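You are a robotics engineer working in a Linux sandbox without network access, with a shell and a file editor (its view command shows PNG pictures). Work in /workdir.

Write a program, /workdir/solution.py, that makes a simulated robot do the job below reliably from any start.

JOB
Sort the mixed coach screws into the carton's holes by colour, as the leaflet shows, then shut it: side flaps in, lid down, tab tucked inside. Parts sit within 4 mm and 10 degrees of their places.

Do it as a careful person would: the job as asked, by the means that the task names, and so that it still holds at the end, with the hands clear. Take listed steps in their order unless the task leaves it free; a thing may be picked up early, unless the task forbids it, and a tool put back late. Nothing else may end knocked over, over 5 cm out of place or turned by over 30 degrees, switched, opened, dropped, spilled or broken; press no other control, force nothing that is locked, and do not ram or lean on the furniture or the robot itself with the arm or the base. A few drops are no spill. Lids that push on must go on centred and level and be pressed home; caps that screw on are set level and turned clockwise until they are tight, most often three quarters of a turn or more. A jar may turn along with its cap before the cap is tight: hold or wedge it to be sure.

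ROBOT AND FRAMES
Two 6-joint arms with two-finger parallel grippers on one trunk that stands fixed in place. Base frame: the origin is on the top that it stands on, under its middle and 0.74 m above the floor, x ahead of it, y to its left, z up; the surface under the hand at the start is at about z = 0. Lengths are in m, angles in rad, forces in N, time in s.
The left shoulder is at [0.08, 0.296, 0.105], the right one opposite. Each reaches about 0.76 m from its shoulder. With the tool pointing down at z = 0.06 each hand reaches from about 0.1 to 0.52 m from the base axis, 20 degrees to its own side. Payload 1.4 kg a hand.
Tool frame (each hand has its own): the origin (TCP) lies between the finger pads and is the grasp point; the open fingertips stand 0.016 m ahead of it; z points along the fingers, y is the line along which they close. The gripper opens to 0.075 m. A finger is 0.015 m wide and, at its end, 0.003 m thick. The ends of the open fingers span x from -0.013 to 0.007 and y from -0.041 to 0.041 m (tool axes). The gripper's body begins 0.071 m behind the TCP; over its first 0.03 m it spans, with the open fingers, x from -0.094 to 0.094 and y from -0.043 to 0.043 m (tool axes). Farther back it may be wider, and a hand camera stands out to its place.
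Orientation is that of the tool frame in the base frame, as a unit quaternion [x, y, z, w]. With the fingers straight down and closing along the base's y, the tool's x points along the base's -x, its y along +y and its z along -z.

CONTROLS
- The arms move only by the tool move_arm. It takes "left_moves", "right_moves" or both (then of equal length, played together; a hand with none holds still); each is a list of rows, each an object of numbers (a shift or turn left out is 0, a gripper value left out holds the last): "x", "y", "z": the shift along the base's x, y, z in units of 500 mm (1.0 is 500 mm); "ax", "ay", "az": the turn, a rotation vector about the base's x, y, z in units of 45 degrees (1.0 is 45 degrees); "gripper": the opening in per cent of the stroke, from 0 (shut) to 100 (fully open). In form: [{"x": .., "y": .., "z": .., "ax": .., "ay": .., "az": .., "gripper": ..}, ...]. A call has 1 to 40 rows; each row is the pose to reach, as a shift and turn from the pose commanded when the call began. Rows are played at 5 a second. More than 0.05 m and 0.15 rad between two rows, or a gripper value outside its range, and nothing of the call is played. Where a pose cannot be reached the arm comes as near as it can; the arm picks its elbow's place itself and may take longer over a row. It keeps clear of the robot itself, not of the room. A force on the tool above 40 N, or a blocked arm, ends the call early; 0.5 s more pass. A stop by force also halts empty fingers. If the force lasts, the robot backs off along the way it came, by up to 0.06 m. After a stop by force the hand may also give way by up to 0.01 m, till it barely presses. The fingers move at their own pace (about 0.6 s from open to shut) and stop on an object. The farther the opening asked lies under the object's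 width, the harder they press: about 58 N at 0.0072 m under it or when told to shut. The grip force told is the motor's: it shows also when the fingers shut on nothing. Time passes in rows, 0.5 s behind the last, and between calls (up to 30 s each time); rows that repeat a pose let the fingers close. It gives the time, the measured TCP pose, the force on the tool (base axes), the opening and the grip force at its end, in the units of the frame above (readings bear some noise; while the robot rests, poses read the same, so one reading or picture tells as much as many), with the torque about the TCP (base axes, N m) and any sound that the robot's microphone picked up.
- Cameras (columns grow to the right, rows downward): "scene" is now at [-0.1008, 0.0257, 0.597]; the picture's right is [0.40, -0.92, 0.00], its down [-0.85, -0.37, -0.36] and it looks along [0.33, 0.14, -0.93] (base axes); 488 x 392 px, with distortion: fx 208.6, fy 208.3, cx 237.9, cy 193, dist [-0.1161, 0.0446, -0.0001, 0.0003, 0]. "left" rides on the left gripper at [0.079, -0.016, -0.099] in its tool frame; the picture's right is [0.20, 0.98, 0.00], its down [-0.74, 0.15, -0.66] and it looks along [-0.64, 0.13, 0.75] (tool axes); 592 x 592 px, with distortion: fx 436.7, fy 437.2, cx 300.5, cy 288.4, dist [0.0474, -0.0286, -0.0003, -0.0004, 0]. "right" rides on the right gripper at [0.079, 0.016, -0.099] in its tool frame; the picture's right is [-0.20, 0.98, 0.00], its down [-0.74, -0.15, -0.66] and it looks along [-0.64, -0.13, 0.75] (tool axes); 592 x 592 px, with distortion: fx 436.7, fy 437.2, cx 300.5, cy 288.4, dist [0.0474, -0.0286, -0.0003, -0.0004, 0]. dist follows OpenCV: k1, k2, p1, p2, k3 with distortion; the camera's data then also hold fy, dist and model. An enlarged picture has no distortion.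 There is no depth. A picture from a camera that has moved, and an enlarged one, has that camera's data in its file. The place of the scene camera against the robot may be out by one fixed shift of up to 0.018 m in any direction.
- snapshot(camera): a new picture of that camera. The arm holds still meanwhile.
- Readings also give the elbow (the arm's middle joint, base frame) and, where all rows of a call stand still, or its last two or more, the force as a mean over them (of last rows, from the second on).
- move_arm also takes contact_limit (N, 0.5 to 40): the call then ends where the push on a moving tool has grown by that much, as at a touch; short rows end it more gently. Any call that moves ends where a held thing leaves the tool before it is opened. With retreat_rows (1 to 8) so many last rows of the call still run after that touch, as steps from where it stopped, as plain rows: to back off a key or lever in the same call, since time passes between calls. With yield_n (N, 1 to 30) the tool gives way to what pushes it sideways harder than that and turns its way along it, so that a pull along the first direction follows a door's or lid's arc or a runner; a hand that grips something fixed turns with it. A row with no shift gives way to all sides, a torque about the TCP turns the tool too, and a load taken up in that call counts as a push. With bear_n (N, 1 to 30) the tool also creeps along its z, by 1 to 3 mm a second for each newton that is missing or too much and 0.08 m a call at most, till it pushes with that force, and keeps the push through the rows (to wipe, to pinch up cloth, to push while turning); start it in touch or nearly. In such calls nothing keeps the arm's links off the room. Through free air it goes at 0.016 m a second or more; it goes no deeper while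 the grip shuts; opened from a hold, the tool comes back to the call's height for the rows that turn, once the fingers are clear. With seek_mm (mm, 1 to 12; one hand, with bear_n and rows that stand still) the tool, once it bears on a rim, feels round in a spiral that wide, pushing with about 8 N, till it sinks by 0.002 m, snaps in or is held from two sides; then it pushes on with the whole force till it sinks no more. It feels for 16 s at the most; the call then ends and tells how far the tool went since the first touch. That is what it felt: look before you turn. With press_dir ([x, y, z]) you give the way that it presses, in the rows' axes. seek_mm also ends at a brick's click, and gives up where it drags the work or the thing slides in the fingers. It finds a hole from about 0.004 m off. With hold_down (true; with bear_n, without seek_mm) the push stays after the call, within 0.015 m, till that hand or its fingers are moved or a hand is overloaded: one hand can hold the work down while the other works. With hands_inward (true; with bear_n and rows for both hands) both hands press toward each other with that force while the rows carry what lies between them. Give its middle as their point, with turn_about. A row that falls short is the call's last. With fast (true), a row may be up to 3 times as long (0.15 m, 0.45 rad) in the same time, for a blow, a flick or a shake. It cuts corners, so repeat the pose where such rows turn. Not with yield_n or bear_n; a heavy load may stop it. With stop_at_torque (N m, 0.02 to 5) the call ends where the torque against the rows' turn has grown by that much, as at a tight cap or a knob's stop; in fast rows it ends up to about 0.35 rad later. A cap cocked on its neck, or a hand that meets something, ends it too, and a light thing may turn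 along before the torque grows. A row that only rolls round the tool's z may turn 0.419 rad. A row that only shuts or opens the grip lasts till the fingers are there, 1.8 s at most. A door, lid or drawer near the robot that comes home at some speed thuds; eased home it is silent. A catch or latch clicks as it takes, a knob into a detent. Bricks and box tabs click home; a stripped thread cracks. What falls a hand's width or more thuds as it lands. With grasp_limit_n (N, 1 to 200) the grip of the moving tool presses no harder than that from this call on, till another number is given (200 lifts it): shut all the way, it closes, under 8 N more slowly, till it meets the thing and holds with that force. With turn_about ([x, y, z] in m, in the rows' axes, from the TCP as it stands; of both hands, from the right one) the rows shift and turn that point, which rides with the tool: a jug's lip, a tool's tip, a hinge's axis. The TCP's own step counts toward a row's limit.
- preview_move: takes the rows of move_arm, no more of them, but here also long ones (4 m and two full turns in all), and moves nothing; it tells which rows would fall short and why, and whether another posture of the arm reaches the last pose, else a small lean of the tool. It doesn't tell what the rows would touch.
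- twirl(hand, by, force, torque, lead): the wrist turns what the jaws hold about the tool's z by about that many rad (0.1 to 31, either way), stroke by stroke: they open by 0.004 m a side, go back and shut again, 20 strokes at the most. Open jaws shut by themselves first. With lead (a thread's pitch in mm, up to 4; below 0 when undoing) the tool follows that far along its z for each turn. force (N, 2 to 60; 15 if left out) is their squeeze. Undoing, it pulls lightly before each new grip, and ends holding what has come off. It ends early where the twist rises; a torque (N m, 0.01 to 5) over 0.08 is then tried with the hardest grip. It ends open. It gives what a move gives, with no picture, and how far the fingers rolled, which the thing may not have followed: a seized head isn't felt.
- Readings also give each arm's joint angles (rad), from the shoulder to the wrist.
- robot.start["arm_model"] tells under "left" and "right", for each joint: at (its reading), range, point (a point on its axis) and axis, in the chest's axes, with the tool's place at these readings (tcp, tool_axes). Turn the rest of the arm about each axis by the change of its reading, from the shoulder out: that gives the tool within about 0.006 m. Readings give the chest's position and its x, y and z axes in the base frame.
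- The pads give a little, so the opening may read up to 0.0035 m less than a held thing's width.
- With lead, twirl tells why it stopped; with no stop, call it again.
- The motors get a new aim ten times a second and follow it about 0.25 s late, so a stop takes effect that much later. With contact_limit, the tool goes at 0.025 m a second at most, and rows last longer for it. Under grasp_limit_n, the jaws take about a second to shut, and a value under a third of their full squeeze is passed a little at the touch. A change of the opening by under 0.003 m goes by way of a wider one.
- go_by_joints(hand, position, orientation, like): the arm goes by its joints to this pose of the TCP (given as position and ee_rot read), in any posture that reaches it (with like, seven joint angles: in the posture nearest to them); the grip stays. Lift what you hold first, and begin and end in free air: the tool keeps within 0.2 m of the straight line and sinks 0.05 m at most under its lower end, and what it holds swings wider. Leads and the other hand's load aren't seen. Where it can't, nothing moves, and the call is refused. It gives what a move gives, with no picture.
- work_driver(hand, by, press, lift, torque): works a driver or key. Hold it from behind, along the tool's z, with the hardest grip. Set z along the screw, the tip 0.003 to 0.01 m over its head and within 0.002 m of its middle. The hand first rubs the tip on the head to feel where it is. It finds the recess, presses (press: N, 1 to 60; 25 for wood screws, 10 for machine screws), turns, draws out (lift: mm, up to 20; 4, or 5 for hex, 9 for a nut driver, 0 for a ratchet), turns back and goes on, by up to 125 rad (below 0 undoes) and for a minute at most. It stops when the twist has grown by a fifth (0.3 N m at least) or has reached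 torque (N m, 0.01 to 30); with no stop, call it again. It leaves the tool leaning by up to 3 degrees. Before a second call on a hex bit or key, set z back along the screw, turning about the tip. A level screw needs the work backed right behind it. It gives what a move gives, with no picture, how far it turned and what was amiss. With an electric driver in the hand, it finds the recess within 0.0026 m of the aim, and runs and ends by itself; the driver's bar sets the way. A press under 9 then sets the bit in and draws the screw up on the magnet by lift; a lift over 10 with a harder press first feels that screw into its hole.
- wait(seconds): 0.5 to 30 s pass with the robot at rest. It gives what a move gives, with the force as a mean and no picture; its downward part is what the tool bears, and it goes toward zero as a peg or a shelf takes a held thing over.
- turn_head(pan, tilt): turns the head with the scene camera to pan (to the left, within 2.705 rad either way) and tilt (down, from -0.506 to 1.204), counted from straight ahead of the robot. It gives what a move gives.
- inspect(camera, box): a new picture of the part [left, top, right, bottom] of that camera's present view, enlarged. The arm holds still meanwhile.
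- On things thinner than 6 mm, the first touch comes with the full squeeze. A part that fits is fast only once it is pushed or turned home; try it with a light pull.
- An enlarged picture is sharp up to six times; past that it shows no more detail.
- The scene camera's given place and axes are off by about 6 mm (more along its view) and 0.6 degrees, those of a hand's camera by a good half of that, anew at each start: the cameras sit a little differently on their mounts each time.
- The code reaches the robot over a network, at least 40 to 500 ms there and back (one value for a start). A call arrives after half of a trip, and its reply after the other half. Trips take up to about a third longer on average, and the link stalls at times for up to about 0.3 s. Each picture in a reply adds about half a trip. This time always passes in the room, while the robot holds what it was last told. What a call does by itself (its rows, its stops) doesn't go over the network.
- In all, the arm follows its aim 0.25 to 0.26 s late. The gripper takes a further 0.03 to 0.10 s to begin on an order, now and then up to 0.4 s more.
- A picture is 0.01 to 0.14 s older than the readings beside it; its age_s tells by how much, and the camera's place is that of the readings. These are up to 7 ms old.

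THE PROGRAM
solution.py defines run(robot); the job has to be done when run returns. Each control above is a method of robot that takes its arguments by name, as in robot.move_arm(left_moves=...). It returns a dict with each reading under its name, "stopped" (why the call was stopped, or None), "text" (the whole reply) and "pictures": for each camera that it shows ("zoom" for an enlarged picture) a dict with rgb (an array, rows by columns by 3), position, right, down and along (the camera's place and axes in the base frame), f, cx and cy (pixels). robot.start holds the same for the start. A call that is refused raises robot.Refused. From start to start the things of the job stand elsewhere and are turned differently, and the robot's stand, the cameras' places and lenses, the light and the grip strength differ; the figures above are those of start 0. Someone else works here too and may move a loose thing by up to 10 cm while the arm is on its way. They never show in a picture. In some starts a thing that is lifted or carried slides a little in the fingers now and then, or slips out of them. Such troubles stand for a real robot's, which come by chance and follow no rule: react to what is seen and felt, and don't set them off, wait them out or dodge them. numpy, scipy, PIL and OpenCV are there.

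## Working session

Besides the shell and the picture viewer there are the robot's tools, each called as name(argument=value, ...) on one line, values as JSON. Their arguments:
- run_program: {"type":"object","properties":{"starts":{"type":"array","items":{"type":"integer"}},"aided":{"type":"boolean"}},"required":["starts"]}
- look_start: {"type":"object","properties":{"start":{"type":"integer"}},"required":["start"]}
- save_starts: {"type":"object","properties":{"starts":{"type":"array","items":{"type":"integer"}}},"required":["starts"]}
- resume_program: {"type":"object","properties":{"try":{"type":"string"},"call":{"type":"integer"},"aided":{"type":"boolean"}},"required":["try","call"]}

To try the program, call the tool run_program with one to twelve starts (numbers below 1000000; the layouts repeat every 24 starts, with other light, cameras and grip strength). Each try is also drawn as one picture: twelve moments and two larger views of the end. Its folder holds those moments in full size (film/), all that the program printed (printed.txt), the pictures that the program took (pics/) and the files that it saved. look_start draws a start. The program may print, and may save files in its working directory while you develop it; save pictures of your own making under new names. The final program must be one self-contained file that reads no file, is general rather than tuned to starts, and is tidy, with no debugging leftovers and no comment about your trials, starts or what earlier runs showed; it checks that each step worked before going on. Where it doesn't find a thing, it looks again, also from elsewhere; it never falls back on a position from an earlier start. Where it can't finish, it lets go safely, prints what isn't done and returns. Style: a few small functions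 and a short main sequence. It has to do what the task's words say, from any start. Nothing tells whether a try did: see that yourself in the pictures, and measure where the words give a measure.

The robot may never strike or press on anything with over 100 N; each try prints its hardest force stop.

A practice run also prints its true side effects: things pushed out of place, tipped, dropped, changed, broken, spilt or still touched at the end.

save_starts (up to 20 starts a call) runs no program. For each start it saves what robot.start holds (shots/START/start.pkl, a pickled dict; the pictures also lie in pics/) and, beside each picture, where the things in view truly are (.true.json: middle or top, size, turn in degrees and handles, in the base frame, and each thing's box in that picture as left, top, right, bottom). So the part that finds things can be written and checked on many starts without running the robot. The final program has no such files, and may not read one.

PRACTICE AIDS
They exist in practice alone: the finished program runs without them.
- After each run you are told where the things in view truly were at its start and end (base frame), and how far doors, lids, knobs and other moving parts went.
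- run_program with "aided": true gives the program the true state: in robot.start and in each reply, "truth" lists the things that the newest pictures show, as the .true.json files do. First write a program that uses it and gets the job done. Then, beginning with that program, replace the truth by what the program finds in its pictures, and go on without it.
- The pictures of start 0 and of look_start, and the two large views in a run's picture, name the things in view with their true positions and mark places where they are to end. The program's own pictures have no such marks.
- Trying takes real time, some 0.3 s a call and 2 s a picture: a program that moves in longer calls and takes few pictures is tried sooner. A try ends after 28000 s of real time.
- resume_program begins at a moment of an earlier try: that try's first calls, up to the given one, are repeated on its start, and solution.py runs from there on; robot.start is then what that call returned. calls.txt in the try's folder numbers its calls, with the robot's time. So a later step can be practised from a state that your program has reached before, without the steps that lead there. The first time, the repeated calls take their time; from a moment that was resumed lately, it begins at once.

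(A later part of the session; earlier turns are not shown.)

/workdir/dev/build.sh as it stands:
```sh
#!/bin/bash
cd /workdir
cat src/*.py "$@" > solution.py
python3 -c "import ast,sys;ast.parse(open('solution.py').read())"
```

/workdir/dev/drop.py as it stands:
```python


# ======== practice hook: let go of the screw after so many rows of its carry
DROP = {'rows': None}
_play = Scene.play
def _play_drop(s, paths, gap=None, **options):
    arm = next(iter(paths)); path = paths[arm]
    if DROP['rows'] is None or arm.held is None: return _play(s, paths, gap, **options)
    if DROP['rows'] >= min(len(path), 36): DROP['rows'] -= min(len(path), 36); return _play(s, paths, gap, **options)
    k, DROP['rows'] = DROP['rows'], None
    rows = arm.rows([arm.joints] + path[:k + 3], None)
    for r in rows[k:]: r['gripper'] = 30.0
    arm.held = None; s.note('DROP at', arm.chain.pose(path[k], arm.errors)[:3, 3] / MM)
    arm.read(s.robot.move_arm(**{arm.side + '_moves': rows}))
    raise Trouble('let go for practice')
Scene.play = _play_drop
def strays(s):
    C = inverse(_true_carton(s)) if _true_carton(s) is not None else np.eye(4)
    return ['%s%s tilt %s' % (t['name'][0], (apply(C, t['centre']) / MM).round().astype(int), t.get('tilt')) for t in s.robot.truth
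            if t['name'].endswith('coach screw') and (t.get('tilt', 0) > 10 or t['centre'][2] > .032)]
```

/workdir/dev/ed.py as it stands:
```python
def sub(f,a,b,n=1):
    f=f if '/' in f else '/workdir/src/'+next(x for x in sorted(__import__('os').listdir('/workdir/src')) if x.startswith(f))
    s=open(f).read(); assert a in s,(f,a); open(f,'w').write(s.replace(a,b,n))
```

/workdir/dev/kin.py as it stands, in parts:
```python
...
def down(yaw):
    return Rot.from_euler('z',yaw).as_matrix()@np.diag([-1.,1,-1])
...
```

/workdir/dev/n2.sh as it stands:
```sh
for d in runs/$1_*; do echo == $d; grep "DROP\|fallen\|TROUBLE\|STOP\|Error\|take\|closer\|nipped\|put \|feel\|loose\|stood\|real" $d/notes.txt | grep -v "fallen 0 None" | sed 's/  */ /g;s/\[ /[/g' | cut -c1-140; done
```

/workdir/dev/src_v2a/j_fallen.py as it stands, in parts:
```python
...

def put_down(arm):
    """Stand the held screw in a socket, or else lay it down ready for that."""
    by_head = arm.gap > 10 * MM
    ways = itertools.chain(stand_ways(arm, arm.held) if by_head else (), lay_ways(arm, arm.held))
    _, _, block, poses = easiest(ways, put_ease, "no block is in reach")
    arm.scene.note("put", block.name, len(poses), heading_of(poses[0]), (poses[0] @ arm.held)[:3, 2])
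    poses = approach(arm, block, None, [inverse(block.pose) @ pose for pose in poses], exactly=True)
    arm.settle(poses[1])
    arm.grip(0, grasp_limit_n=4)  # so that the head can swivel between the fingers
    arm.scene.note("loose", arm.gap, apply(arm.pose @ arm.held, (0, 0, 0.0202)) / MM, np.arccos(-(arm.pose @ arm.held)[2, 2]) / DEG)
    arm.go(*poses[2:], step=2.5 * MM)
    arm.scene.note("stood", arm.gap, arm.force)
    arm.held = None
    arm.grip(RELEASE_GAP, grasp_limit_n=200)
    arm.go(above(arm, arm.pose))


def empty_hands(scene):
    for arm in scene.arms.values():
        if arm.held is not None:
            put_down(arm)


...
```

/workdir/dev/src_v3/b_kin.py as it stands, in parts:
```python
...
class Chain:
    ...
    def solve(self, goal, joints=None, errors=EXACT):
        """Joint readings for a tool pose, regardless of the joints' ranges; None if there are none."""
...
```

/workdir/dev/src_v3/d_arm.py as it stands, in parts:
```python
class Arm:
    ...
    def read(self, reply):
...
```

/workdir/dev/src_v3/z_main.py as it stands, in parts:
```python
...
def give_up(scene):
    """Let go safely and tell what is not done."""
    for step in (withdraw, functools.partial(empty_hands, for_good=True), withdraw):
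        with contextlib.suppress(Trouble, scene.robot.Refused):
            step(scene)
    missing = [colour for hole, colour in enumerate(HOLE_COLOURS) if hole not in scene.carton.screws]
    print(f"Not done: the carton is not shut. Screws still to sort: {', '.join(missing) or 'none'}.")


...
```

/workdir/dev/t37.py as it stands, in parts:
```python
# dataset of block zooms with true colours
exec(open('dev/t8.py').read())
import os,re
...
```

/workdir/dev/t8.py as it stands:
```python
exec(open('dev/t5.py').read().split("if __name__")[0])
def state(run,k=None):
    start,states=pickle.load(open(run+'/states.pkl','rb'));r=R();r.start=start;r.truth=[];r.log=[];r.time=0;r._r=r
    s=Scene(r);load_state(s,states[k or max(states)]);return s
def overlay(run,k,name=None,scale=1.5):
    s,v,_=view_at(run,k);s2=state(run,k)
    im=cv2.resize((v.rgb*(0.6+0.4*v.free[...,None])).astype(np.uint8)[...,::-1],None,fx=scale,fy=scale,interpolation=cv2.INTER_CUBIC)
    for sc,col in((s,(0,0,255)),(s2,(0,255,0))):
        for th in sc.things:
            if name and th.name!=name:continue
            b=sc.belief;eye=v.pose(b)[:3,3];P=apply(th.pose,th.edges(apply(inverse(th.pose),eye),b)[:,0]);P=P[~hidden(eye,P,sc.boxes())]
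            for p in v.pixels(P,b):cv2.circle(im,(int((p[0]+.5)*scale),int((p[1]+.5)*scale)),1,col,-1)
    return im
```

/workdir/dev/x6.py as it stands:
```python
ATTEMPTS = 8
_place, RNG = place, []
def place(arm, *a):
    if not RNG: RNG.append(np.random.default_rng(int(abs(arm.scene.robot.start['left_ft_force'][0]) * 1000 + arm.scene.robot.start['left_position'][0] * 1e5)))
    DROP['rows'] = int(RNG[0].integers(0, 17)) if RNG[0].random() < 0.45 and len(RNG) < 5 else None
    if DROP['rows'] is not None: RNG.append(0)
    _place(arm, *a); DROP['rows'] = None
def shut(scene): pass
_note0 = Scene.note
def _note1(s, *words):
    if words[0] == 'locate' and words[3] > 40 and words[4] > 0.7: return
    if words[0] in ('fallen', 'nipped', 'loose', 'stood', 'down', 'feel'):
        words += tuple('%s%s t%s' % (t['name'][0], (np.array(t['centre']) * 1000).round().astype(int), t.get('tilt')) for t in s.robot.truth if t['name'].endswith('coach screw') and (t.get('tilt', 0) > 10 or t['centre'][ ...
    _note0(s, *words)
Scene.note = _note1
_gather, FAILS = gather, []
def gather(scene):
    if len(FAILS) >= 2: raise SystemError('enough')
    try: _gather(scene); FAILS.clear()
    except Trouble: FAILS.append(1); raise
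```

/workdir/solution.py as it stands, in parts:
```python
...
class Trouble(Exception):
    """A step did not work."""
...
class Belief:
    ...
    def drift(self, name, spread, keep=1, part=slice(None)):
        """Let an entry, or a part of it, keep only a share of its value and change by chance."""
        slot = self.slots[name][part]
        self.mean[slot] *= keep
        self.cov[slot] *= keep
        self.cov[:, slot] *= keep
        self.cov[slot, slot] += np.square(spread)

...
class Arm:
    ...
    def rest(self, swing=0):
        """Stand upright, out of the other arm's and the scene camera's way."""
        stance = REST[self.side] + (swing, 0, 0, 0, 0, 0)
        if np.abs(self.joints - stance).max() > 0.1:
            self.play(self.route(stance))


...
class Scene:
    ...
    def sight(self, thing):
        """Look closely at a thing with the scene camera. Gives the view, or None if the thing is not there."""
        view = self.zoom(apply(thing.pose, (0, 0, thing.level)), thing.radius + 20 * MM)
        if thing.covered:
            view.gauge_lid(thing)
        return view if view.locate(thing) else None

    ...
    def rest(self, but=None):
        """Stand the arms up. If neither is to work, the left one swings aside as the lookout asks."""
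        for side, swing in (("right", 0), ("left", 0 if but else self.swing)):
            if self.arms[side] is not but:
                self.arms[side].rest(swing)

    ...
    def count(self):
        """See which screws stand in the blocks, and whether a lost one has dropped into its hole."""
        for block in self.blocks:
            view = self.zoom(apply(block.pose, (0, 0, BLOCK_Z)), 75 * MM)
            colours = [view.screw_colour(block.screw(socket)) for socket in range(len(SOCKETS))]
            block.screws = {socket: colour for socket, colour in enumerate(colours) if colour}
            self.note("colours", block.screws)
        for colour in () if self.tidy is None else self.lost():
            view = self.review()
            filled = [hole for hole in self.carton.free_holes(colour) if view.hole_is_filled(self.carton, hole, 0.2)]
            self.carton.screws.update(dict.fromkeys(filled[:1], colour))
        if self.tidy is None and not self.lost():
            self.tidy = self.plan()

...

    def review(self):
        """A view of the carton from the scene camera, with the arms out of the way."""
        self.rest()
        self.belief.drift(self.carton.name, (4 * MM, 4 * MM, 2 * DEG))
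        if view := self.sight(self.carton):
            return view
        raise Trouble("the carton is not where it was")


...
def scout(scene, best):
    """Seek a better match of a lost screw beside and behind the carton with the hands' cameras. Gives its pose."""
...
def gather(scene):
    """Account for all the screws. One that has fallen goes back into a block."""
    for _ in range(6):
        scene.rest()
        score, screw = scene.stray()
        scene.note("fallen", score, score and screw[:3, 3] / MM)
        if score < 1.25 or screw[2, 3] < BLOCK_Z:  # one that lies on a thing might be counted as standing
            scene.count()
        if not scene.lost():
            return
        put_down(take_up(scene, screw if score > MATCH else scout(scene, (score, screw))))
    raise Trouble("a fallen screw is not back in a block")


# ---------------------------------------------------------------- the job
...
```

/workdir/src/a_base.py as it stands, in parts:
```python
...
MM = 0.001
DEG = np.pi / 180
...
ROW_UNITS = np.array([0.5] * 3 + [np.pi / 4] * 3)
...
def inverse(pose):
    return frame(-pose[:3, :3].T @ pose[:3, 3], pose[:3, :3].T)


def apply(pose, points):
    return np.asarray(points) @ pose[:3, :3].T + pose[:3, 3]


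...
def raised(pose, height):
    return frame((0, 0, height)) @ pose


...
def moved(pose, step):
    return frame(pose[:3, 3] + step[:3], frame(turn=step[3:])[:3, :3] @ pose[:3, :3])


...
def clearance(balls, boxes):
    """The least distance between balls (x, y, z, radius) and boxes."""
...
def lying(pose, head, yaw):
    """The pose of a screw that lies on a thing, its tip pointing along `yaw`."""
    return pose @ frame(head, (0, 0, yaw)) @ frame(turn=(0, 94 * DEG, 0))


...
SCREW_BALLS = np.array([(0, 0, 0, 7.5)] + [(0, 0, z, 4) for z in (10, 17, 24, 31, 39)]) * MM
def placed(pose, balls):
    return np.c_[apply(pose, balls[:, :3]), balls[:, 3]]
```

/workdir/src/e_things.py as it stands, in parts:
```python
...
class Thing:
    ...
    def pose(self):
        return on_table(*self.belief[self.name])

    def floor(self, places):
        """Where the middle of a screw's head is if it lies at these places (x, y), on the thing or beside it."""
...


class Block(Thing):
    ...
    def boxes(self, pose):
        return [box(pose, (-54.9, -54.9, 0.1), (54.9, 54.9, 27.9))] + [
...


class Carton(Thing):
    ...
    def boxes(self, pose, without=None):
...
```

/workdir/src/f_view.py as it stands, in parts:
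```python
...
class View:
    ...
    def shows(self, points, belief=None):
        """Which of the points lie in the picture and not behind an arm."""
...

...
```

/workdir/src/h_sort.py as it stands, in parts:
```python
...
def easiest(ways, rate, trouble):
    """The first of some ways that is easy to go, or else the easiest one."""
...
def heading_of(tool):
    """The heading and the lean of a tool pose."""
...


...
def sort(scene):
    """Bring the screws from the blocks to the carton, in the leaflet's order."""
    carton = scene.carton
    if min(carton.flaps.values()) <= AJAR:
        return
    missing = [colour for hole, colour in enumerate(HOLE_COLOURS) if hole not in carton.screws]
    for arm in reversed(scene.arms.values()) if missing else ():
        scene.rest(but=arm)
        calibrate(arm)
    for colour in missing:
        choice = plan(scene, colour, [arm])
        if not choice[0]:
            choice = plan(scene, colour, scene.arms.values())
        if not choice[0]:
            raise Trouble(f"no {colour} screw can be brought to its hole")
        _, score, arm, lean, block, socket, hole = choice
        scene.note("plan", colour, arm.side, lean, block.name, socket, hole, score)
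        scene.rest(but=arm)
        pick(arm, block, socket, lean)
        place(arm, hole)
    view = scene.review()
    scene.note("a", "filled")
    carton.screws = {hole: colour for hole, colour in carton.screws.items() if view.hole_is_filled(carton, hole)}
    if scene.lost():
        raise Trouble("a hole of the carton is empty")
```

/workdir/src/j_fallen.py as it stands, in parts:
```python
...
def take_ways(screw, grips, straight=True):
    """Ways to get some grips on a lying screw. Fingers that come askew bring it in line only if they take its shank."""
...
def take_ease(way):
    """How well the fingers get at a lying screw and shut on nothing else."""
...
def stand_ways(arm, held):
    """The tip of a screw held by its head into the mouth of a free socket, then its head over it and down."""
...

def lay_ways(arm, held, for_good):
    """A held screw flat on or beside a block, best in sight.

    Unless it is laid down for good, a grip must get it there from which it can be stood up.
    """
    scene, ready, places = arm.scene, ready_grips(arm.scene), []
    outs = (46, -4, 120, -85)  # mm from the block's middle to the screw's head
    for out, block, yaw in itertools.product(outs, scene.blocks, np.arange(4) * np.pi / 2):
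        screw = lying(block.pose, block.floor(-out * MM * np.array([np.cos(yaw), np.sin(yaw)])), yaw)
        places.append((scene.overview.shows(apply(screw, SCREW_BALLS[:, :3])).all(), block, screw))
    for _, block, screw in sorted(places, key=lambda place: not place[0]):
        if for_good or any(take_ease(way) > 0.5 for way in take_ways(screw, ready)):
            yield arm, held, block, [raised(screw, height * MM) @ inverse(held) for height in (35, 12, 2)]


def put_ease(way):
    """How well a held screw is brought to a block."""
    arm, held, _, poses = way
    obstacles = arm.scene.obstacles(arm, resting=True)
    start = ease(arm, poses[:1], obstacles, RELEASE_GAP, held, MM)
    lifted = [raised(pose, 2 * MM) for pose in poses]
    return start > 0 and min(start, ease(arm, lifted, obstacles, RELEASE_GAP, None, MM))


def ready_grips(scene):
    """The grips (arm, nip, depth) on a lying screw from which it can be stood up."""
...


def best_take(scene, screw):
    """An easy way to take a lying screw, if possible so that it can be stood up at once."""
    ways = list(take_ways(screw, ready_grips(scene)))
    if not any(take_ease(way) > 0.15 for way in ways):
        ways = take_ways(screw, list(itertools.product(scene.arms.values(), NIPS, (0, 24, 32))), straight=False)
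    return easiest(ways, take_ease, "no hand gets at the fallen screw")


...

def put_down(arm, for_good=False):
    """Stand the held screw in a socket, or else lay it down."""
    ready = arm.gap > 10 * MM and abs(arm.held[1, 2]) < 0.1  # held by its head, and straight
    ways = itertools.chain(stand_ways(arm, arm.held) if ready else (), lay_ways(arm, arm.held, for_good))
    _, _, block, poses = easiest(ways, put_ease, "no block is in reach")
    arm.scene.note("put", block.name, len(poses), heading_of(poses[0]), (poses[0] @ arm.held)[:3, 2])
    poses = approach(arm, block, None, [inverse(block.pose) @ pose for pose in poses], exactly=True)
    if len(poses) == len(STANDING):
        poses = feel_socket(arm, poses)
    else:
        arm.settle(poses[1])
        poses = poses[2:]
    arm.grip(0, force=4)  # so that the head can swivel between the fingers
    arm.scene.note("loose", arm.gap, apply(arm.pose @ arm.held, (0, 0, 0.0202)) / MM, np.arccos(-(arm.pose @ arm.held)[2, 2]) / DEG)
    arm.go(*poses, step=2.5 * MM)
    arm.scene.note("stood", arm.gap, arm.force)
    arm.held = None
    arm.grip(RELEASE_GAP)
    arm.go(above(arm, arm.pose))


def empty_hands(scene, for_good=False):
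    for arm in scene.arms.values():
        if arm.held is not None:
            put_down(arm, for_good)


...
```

```bash
cd /workdir; cat > dev/t43.py <<'E'
exec(open('dev/t8.py').read())
run='runs/059_start106';_,log=pickle.load(open(run+'/log.pkl','rb'))
for k in (226,227,337,338,372,373):
    s=state(run,k-1);a=s.arms['left'];name,kw,rep=log[k-1]
    print(k,name,len(kw.get('left_moves',[])),{x:y for x,y in kw.items() if 'moves' not in x},'from',a.pose[:3,3]/MM,np.round(heading_of(a.pose)),'to',rep['left_position'],rep['left_finger_gap'],rep['left_ft_force'],rep['stopped'])
    if len(kw.get('left_moves',[]))>5 and a.held is not None:
        p0=a.chain.pose(a.joints);j=a.joints;o=[]
        for r in kw['left_moves'][:14]:
            j=a.chain.solve(moved(p0,np.array([r[x] for x in ('x','y','z','ax','ay','az')])*ROW_UNITS),j);T=a.chain.pose(j,a.errors)@a.held
            o.append('%s %.0f'%((T[:3,3]/MM).round().astype(int),clearance(placed(T,SCREW_BALLS),s.boxes())/MM))
        print('   ',o[::2])
E
python3 dev/t43.py
cat > dev/t44.py <<'E'
exec(open('dev/t8.py').read())
s=state('runs/059_start113',204);a=s.arms['left'];ready=ready_grips(s);print([(x.side,n) for x,n,_ in ready],[b.screws for b in s.blocks])
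for out,block,yaw in itertools.product((46,-4,120,-85),s.blocks,np.arange(4)*np.pi/2):
    screw=lying(block.pose,block.floor(-out*MM*np.array([np.cos(yaw),np.sin(yaw)])),yaw)
    print(out,block.name[:3],int(yaw/DEG),'put %.1f'%put_ease((a,a.held,block,[raised(screw,h*MM)@inverse(a.held) for h in (35,12,2)])),'take %.1f'%max(take_ease(w) for w in take_ways(screw,ready)),end=' | ')
E
python3 dev/t44.py
```

```text
226 move_arm 2 {'grasp_limit_n': 200} from [177.15 433.09  95.24] [100.  -5.] to [0.1777, 0.4383, 0.0951] 0.0134 [0.7, 0.7, -1.8] None
227 move_arm 35 {} from [177.25 433.09  95.24] [100.  -5.] to [0.3022, -0.0683, 0.1283] 0.0134 [1.7, -2.7, 1.1] None
    ['[187 433  95] 36', '[207 434 119] 57', '[226 430 145] 80', '[250 421 163] 98', '[278 407 173] 114', '[307 388 182] 99', '[333 363 191] 79']
337 move_arm 11 {} from [174.98 422.74  45.52] [100.  -5.] to [0.1743, 0.4298, 0.0859] 0.0 [0.4, -0.2, -1.2] stopped in row 10 (left hand): the held thing left the tool; the commanded pose is now the measured one
    ['[175 422  38] 3', '[175 423  48] 13', '[174 423  58] 15', '[174 424  68] 20', '[174 425  78] 27', '[173 426  88] 35']
338 move_arm 2 {'grasp_limit_n': 200} from [173.99 424.69  85.58] [100.  -5.] to [0.1741, 0.4299, 0.0859] 0.0131 [-0.1, 0.2, 0.4] None
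372 move_arm 11 {} from [154.81 425.14  46.15] [115. -20.] to [0.1491, 0.4418, 0.0838] 0.0002 [-0.6, 0.5, -0.1] stopped in row 11 (left hand): the held thing left the tool; the commanded pose is now the measured one
    ['[156 423  38] 3', '[154 426  47] 12', '[153 430  57] 21', '[152 433  66] 27', '[150 436  75] 32', '[149 439  84] 39']
373 move_arm 2 {'grasp_limit_n': 200} from [150.37 437.63  83.36] [115. -20.] to [0.149, 0.4418, 0.0838] 0.013 [0.2, -0.3, -0.1] None
[('left', (180, -20)), ('left', (180, -30)), ('left', (0, 40))] [{0: 'zinc', 1: 'yellow', 2: 'yellow', 3: 'black'}, {1: 'zinc', 2: 'black'}]
46 fir 0 put 0.0 take 0.2 | 46 fir 90 put 1.0 take -5.3 | 46 fir 180 put 0.0 take -6.9 | 46 fir 270 put 0.0 take -6.9 | 46 sec 0 put 0.0 take 0.7 | 46 sec 90 put -8.8 take -0.9 | 46 sec 180 put -3.0 take 0.4 | 46 sec 270 put 0.0 take -4.3 | -4 fir 0 put 1.0 take -0.0 | -4 fir 90 put 1.0 take -0.1 | -4 fir 180 put 0.0 take -0.8 | -4 fir 270 put 0.0 take -0.4 | -4 sec 0 put 0.0 take 0.4 | -4 sec 90 put 0.0 take -0.1 | -4 sec 180 put 1.0 take 0.4 | -4 sec 270 put 0.0 take -3.8 | 120 fir 0 put -3.6 take 0.2 | 120 fir 90 put 0.0 take -15.2 | 120 fir 180 put 0.0 take -6.9 | 120 fir 270 put 0.0 take -6.9 | 120 sec 0 put 0.0 take 0.9 | 120 sec 90 put 0.0 take -0.2 | 120 sec 180 put 0.0 take -2.0 | 120 sec 270 put 0.0 take -4.8 | -85 fir 0 put 0.0 take 0.2 | -85 fir 90 put 1.0 take 0.2 | -85 fir 180 put 0.0 take -0.8 | -85 fir 270 put 0.0 take -0.7 | -85 sec 0 put 0.0 take -0.2 | -85 sec 90 put 0.0 take -0.1 | -85 sec 180 put 1.0 take 0.2 | -85 sec 270 put 0.0 take -2.3 | 
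```

```bash
cd /workdir; python3 - <<'E'
import re
exec(open('/workdir/dev/ed.py').read())
t=open('src/j_fallen.py').read()
a=t.index('def lay_ways(');b=t.index('def put_ease(')
t=t[:a]+'''def lay_ways(arm):
    """The held screw flat on or beside a block."""
    outs = (46, -4, 120, -85)  # mm from the block's middle to the screw's head
    for out, block, yaw in itertools.product(outs, arm.scene.blocks, np.arange(4) * np.pi / 2):
        screw = lying(block.pose, block.floor(-out * MM * np.array([np.cos(yaw), np.sin(yaw)])), yaw)
        yield arm, arm.held, block, [raised(screw, height * MM) @ inverse(arm.held) for height in (35, 12, 2)]


'''+t[b:]
open('src/j_fallen.py','w').write(t)
sub('j','''def best_take(scene, screw):''','''def best_put(arm):
    """A way to stand the held screw up, or else to lay it where it is seen and a ready grip gets it."""
    straight = arm.gap > 10 * MM and abs(arm.held[1, 2]) < 0.1  # held by its head, and not askew
    if straight and any(put_ease(way) > 0.2 for way in stand_ways(arm, arm.held)):
        return easiest(stand_ways(arm, arm.held), put_ease, "no socket is in reach")
    ready = ready_grips(arm.scene)

    def rate(way):
        put, screw = put_ease(way), raised(way[3][-1], -2 * MM) @ arm.held
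        seen = arm.scene.overview.shows(apply(screw, SCREW_BALLS[:, :3])).all()
        return put > 0 and min(put, max([0.01, *map(take_ease, take_ways(screw, ready))])) * (1 if seen else 0.5)

    return easiest(lay_ways(arm), rate, "no block is in reach")


def best_take(scene, screw):''')
sub('j','''def put_down(arm, for_good=False):
    """Stand the held screw in a socket, or else lay it down."""
    ready = arm.gap > 10 * MM and abs(arm.held[1, 2]) < 0.1  # held by its head, and straight
    ways = itertools.chain(stand_ways(arm, arm.held) if ready else (), lay_ways(arm, arm.held, for_good))
    _, _, block, poses = easiest(ways, put_ease, "no block is in reach")
''','''def put_down(arm):
    """Stand the held screw in a socket, or else lay it down."""
    _, _, block, poses = best_put(arm)
''')
sub('j','''def empty_hands(scene, for_good=False):''','''def empty_hands(scene):''')
sub('j','put_down(arm, for_good)','put_down(arm)')
sub('z','functools.partial(empty_hands, for_good=True)','empty_hands')
E
cat > dev/t44.py <<'E'
exec(open('dev/t8.py').read())
import time
for run,k in (('runs/059_start113',204),('runs/059_start113',93),('runs/059_start113',127),('runs/059_start106',186),('runs/058_start78',69)):
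    s=state(run,k+1);a=[a for a in s.arms.values() if a.held is not None][0];t=time.time()
    _,_,b,p=best_put(a);print(b.name,len(p),(p[-1]@a.held)[:3,3]/MM,(p[-1]@a.held)[:3,2],'%.0fs'%(time.time()-t))
E
python3 dev/t44.py
```

```text
first block 3 [ 233.83 -168.78    7.5 ] [ 0.86 -0.51 -0.07] 4s
second block 3 [168.32 425.65  35.5 ] [-0.02 -1.   -0.07] 5s
second block 7 [192.86 354.3   50.2 ] [-0.36  0.36 -0.86] 1s
second block 3 [175.89 423.92  35.5 ] [ 0.15 -0.99 -0.07] 4s
first block 3 [187.69 404.34  35.5 ] [ 0.86 -0.5  -0.07] 2s
```

```bash
cd /workdir; sed -i "s/    if len(FAILS) >= 2: raise SystemError('enough')/    if len(FAILS) >= 3: raise SystemExit/; s/len(RNG) < 5/len(RNG) < 4/" dev/x6.py; dev/build.sh dev/dbg.py dev/drop.py dev/x6.py; cat >> solution.py <<'E'
_run1 = _run
def _run(robot):
    with contextlib.suppress(SystemExit): _run1(robot)
E
```

```text
(no output)
```

run_program(starts=[113,107,110,104], aided=true)

```text
start 113: the program ran to its end; ended at 426 s after 140 calls; force stops 0; side effects: none; picture: runs/060_start113/film.png
truly, at the start (base frame, m): coach screw carton middle [0.146, 0.102, 0.028], turned -102.0 degrees; yellow coach screw middle [0.199, 0.351, 0.029], turned -91.0 degrees; yellow coach screw middle [0.13, -0.137, 0.029], turned -121.0 degrees; yellow coach screw middle [0.199, -0.12, 0.029], turned -121.0 degrees; black coach screw middle [0.173, -0.163, 0.029], turned -121.0 degrees; zinc coach screw middle [0.2, 0.401, 0.029], turned -91.0 degrees; zinc coach screw middle [0.156, -0.094, 0.029], turned -121.0 degrees; screw block middle [0.174, 0.377, 0.014], turned -91.0 degrees; leaflet middle [0.371, 0.344, 0.133], turned -84.0 degrees; left coach screw carton flap middle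 [0.163, 0.186, 0.069], turned to 132.0 degrees (shut 0.0, open 200.0); screw block middle [0.165, -0.129, 0.014], turned -121.0 degrees; coach screw carton lid middle [0.216, 0.087, 0.092], turned to 128.0 degrees (shut 0.0, open 200.0); coach screw carton tab middle [0.24, 0.082, 0.132], turned to 36.0 degrees (shut 5.0, open 100.0); right coach screw carton flap middle [0.128, 0.017, 0.068], turned to 138.0 degrees (shut 0.0, open 200.0)
truly, at the end (base frame, m): coach screw carton middle [0.146, 0.102, 0.028], turned -102.0 degrees; yellow coach screw middle [0.137, 0.155, 0.027], turned -102.0 degrees; yellow coach screw middle [0.206, 0.178, 0.005], turned 166.0 degrees; yellow coach screw middle [0.13, -0.137, 0.029], turned -121.0 degrees; yellow coach screw middle [0.199, -0.12, 0.029], turned -121.0 degrees; black coach screw middle [0.149, 0.352, 0.029], turned -91.0 degrees; black coach screw middle [0.173, -0.163, 0.029], turned -121.0 degrees; zinc coach screw middle [0.2, 0.401, 0.029], turned -91.0 degrees; zinc coach screw middle [0.156, -0.094, 0.029], turned -121.0 degrees; leaflet middle [0.371, 0.344, 0.133], turned -84.0 degrees; screw block middle [0.174, 0.376, 0.014], turned -91.0 degrees; left coach screw carton flap middle [0.164, 0.186, 0.069], turned to 132.0 degrees (shut 0.0, open 200.0); coach screw carton tab middle [0.24, 0.081, 0.132], turned to 36.0 degrees (shut 5.0, open 100.0); screw block middle [0.165, -0.129, 0.014], turned -121.0 degrees
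truly, parts that move: left coach screw carton flap turns from 0 (shut) to 200 (open) degrees: 132 at the start, 132 to 132 on the way, 132 at the end; coach screw carton lid turns from 0 (shut) to 200 (open) degrees: 128 at the start, 128 to 128.1 on the way, 128.1 at the end; coach screw carton tab turns from 5 (shut) to 100 (open) degrees: 36 at the start, 36 to 36 on the way, 36 at the end; right coach screw carton flap turns from 0 (shut) to 200 (open) degrees: 138 at the start, 138 to 138 on the way, 138 at the end
Looking things over again: let go for practice.
Looking things over again: no hand gets at the fallen screw.
Looking things over again: no hand gets at the fallen screw.
Looking things over again: no hand gets at the fallen screw.

start 107: the program ran to its end; ended at 351 s after 207 calls; force stops 0; side effects: none; picture: runs/060_start107/film.png
truly, at the start (base frame, m): coach screw carton middle [0.148, 0.041, 0.028], turned -91.0 degrees; yellow coach screw middle [0.21, 0.322, 0.029], turned -94.0 degrees; yellow coach screw middle [0.256, 0.268, 0.029], turned -94.0 degrees; yellow coach screw middle [0.187, -0.233, 0.029], turned -78.0 degrees; yellow coach screw middle [0.225, -0.173, 0.029], turned -78.0 degrees; black coach screw middle [0.206, 0.272, 0.029], turned -94.0 degrees; black coach screw middle [0.236, -0.222, 0.029], turned -78.0 degrees; zinc coach screw middle [0.26, 0.318, 0.029], turned -94.0 degrees; zinc coach screw middle [0.177, -0.184, 0.029], turned -78.0 degrees; screw block middle [0.233, 0.295, 0.014], turned -94.0 degrees; leaflet middle [0.445, 0.265, 0.133], turned -90.0 degrees; screw block middle [0.206, -0.203, 0.014], turned -78.0 degrees; left coach screw carton flap middle [0.149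, 0.127, 0.069], turned to 132.0 degrees (shut 0.0, open 200.0); coach screw carton tab middle [0.244, 0.04, 0.132], turned to 36.0 degrees (shut 5.0, open 100.0); coach screw carton lid middle [0.22, 0.041, 0.092], turned to 128.0 degrees (shut 0.0, open 200.0); right coach screw carton flap middle [0.147, -0.046, 0.068], turned to 138.0 degrees (shut 0.0, open 200.0)
truly, at the end (base frame, m): coach screw carton middle [0.148, 0.042, 0.028], turned -90.0 degrees; yellow coach screw middle [0.168, 0.093, 0.027], turned 150.0 degrees; yellow coach screw middle [0.128, 0.093, 0.027], turned -150.0 degrees; yellow coach screw middle [0.128, 0.06, 0.027], turned -30.0 degrees; yellow coach screw middle [0.169, 0.06, 0.027], turned -30.0 degrees; black coach screw middle [0.168, 0.025, 0.027], turned -90.0 degrees; black coach screw middle [0.128, 0.025, 0.027], turned -30.0 degrees; zinc coach screw middle [0.168, -0.009, 0.027], turned -150.0 degrees; zinc coach screw middle [0.128, -0.008, 0.027], turned -30.0 degrees; leaflet middle [0.445, 0.265, 0.133], turned -90.0 degrees; screw block middle [0.232, 0.295, 0.014], turned -95.0 degrees; screw block middle [0.206, -0.203, 0.014], turned -78.0 degrees; coach screw carton tab middle [0.246, 0.042, 0.131], turned to 36.0 degrees (shut 5.0, open 100.0); left coach screw carton flap middle [0.148, 0.128, 0.069], turned to 132.1 degrees (shut 0.0, open 200.0); right coach screw carton flap middle [0.148, -0.045, 0.068], turned to 138.1 degrees (shut 0.0, open 200.0)
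truly, parts that move: left coach screw carton flap turns from 0 (shut) to 200 (open) degrees: 132 at the start, 132 to 132.1 on the way, 132.1 at the end; coach screw carton tab turns from 5 (shut) to 100 (open) degrees: 36 at the start, 36 to 36 on the way, 36 at the end; coach screw carton lid turns from 0 (shut) to 200 (open) degrees: 128 at the start, 128 to 129.2 on the way, 129.2 at the end; right coach screw carton flap turns from 0 (shut) to 200 (open) degrees: 138 at the start, 138 to 138.1 on the way, 138.1 at the end
The screws are sorted and the carton is shut.

start 110: the program ran to its end; ended at 996 s after 479 calls; force stops 0; side effects: none; picture: runs/060_start110/film.png
truly, at the start (base frame, m): coach screw carton middle [0.124, 0.098, 0.028], turned -73.0 degrees; yellow coach screw middle [0.231, 0.326, 0.029], turned -114.0 degrees; yellow coach screw middle [0.256, 0.26, 0.029], turned -114.0 degrees; yellow coach screw middle [0.121, -0.112, 0.029], turned -94.0 degrees; yellow coach screw middle [0.175, -0.065, 0.029], turned -94.0 degrees; black coach screw middle [0.171, -0.115, 0.029], turned -94.0 degrees; zinc coach screw middle [0.276, 0.305, 0.029], turned -114.0 degrees; zinc coach screw middle [0.125, -0.062, 0.029], turned -94.0 degrees; screw block middle [0.243, 0.293, 0.014], turned -114.0 degrees; leaflet middle [0.451, 0.341, 0.133], turned -90.0 degrees; coach screw carton tab middle [0.216, 0.126, 0.132], turned to 36.0 degrees (shut 5.0, open 100.0); coach screw carton lid middle [0.192, 0.119, 0.092], turned to 128.0 degrees (shut 0.0, open 200.0); left coach screw carton flap middle [0.098, 0.18, 0.069], turned to 132.0 degrees (shut 0.0, open 200.0); right coach screw carton flap middle [0.149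, 0.014, 0.068], turned to 138.0 degrees (shut 0.0, open 200.0); screw block middle [0.148, -0.089, 0.014], turned -94.0 degrees
truly, at the end (base frame, m): coach screw carton middle [0.124, 0.096, 0.028], turned -72.0 degrees; yellow coach screw middle [0.089, 0.139, 0.027], turned -133.0 degrees; yellow coach screw middle [0.127, 0.151, 0.027], turned 168.0 degrees; yellow coach screw middle [0.137, 0.118, 0.027], turned -179.0 degrees; yellow coach screw middle [0.099, 0.106, 0.027], turned -11.0 degrees; black coach screw middle [0.11, 0.074, 0.027], turned 107.0 degrees; black coach screw middle [0.148, 0.086, 0.027], turned 47.0 degrees; zinc coach screw middle [0.119, 0.042, 0.027], turned 167.0 degrees; zinc coach screw middle [0.158, 0.053, 0.027], turned -132.0 degrees; leaflet middle [0.451, 0.341, 0.133], turned -90.0 degrees; coach screw carton tab middle [0.218, 0.126, 0.131], turned to 36.0 degrees (shut 5.0, open 100.0); screw block middle [0.243, 0.293, 0.014], turned -115.0 degrees; coach screw carton lid middle [0.193, 0.118, 0.091], turned to 129.8 degrees (shut 0.0, open 200.0); left coach screw carton flap middle [0.098, 0.179, 0.069], turned to 132.1 degrees (shut 0.0, open 200.0)
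truly, parts that move: coach screw carton tab turns from 5 (shut) to 100 (open) degrees: 36 at the start, 36 to 36 on the way, 36 at the end; coach screw carton lid turns from 0 (shut) to 200 (open) degrees: 128 at the start, 128 to 129.8 on the way, 129.8 at the end; left coach screw carton flap turns from 0 (shut) to 200 (open) degrees: 132 at the start, 132 to 132.1 on the way, 132.1 at the end; right coach screw carton flap turns from 0 (shut) to 200 (open) degrees: 138 at the start, 138 to 138.1 on the way, 138.1 at the end
Looking things over again: let go for practice.
Looking things over again: the right arm finds no free way.
Looking things over again: let go for practice.
Looking things over again: let go for practice.
The screws are sorted and the carton is shut.

start 104: the program ran to its end; ended at 991 s after 362 calls; force stops 0; side effects: none; picture: runs/060_start104/film.png
truly, at the start (base frame, m): coach screw carton middle [0.146, 0.111, 0.028], turned -96.0 degrees; yellow coach screw middle [0.217, 0.345, 0.029], turned -123.0 degrees; yellow coach screw middle [0.231, 0.276, 0.029], turned -123.0 degrees; yellow coach screw middle [0.149, -0.074, 0.029], turned -121.0 degrees; yellow coach screw middle [0.218, -0.058, 0.029], turned -121.0 degrees; black coach screw middle [0.19, 0.303, 0.029], turned -123.0 degrees; black coach screw middle [0.192, -0.1, 0.029], turned -121.0 degrees; zinc coach screw middle [0.259, 0.317, 0.029], turned -123.0 degrees; zinc coach screw middle [0.175, -0.032, 0.029], turned -121.0 degrees; screw block middle [0.224, 0.31, 0.014], turned -123.0 degrees; leaflet middle [0.434, 0.383, 0.133], turned -90.0 degrees; left coach screw carton flap middle [0.154, 0.197, 0.069], turned to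 132.0 degrees (shut 0.0, open 200.0); coach screw carton tab middle [0.242, 0.101, 0.132], turned to 36.0 degrees (shut 5.0, open 100.0); coach screw carton lid middle [0.217, 0.104, 0.092], turned to 128.0 degrees (shut 0.0, open 200.0); right coach screw carton flap middle [0.137, 0.024, 0.068], turned to 138.0 degrees (shut 0.0, open 200.0); screw block middle [0.184, -0.066, 0.014], turned -121.0 degrees
truly, at the end (base frame, m): coach screw carton middle [0.149, 0.117, 0.028], turned -96.0 degrees; yellow coach screw middle [0.217, 0.346, 0.029], turned -52.0 degrees; yellow coach screw middle [0.232, 0.275, 0.029], turned -123.0 degrees; yellow coach screw middle [0.146, -0.072, 0.029], turned -121.0 degrees; yellow coach screw middle [0.213, -0.054, 0.029], turned -121.0 degrees; black coach screw middle [0.184, 0.302, 0.038], turned -80.0 degrees; black coach screw middle [0.188, -0.097, 0.029], turned -120.0 degrees; zinc coach screw middle [0.259, 0.317, 0.029], turned -123.0 degrees; zinc coach screw middle [0.17, -0.028, 0.029], turned -121.0 degrees; leaflet middle [0.434, 0.383, 0.133], turned -90.0 degrees; screw block middle [0.224, 0.31, 0.014], turned -123.0 degrees; left coach screw carton flap middle [0.158, 0.202, 0.069], turned to 132.0 degrees (shut 0.0, open 200.0); coach screw carton tab middle [0.245, 0.107, 0.132], turned to 36.0 degrees (shut 5.0, open 100.0); coach screw carton lid middle [0.221, 0.109, 0.091], turned to 128.3 degrees (shut 0.0, open 200.0)
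truly, parts that move: left coach screw carton flap turns from 0 (shut) to 200 (open) degrees: 132 at the start, 132 to 132 on the way, 132 at the end; coach screw carton tab turns from 5 (shut) to 100 (open) degrees: 36 at the start, 36 to 36 on the way, 36 at the end; coach screw carton lid turns from 0 (shut) to 200 (open) degrees: 128 at the start, 128 to 128.3 on the way, 128.3 at the end; right coach screw carton flap turns from 0 (shut) to 200 (open) degrees: 138 at the start, 138 to 138 on the way, 138 at the end
Looking things over again: let go for practice.
Looking things over again: no hand gets at the fallen screw.
Looking things over again: let go for practice.
Looking things over again: the fingers did not get the fallen screw.
Looking things over again: the fingers did not get the fallen screw.
Looking things over again: no hand gets at the fallen screw.
```

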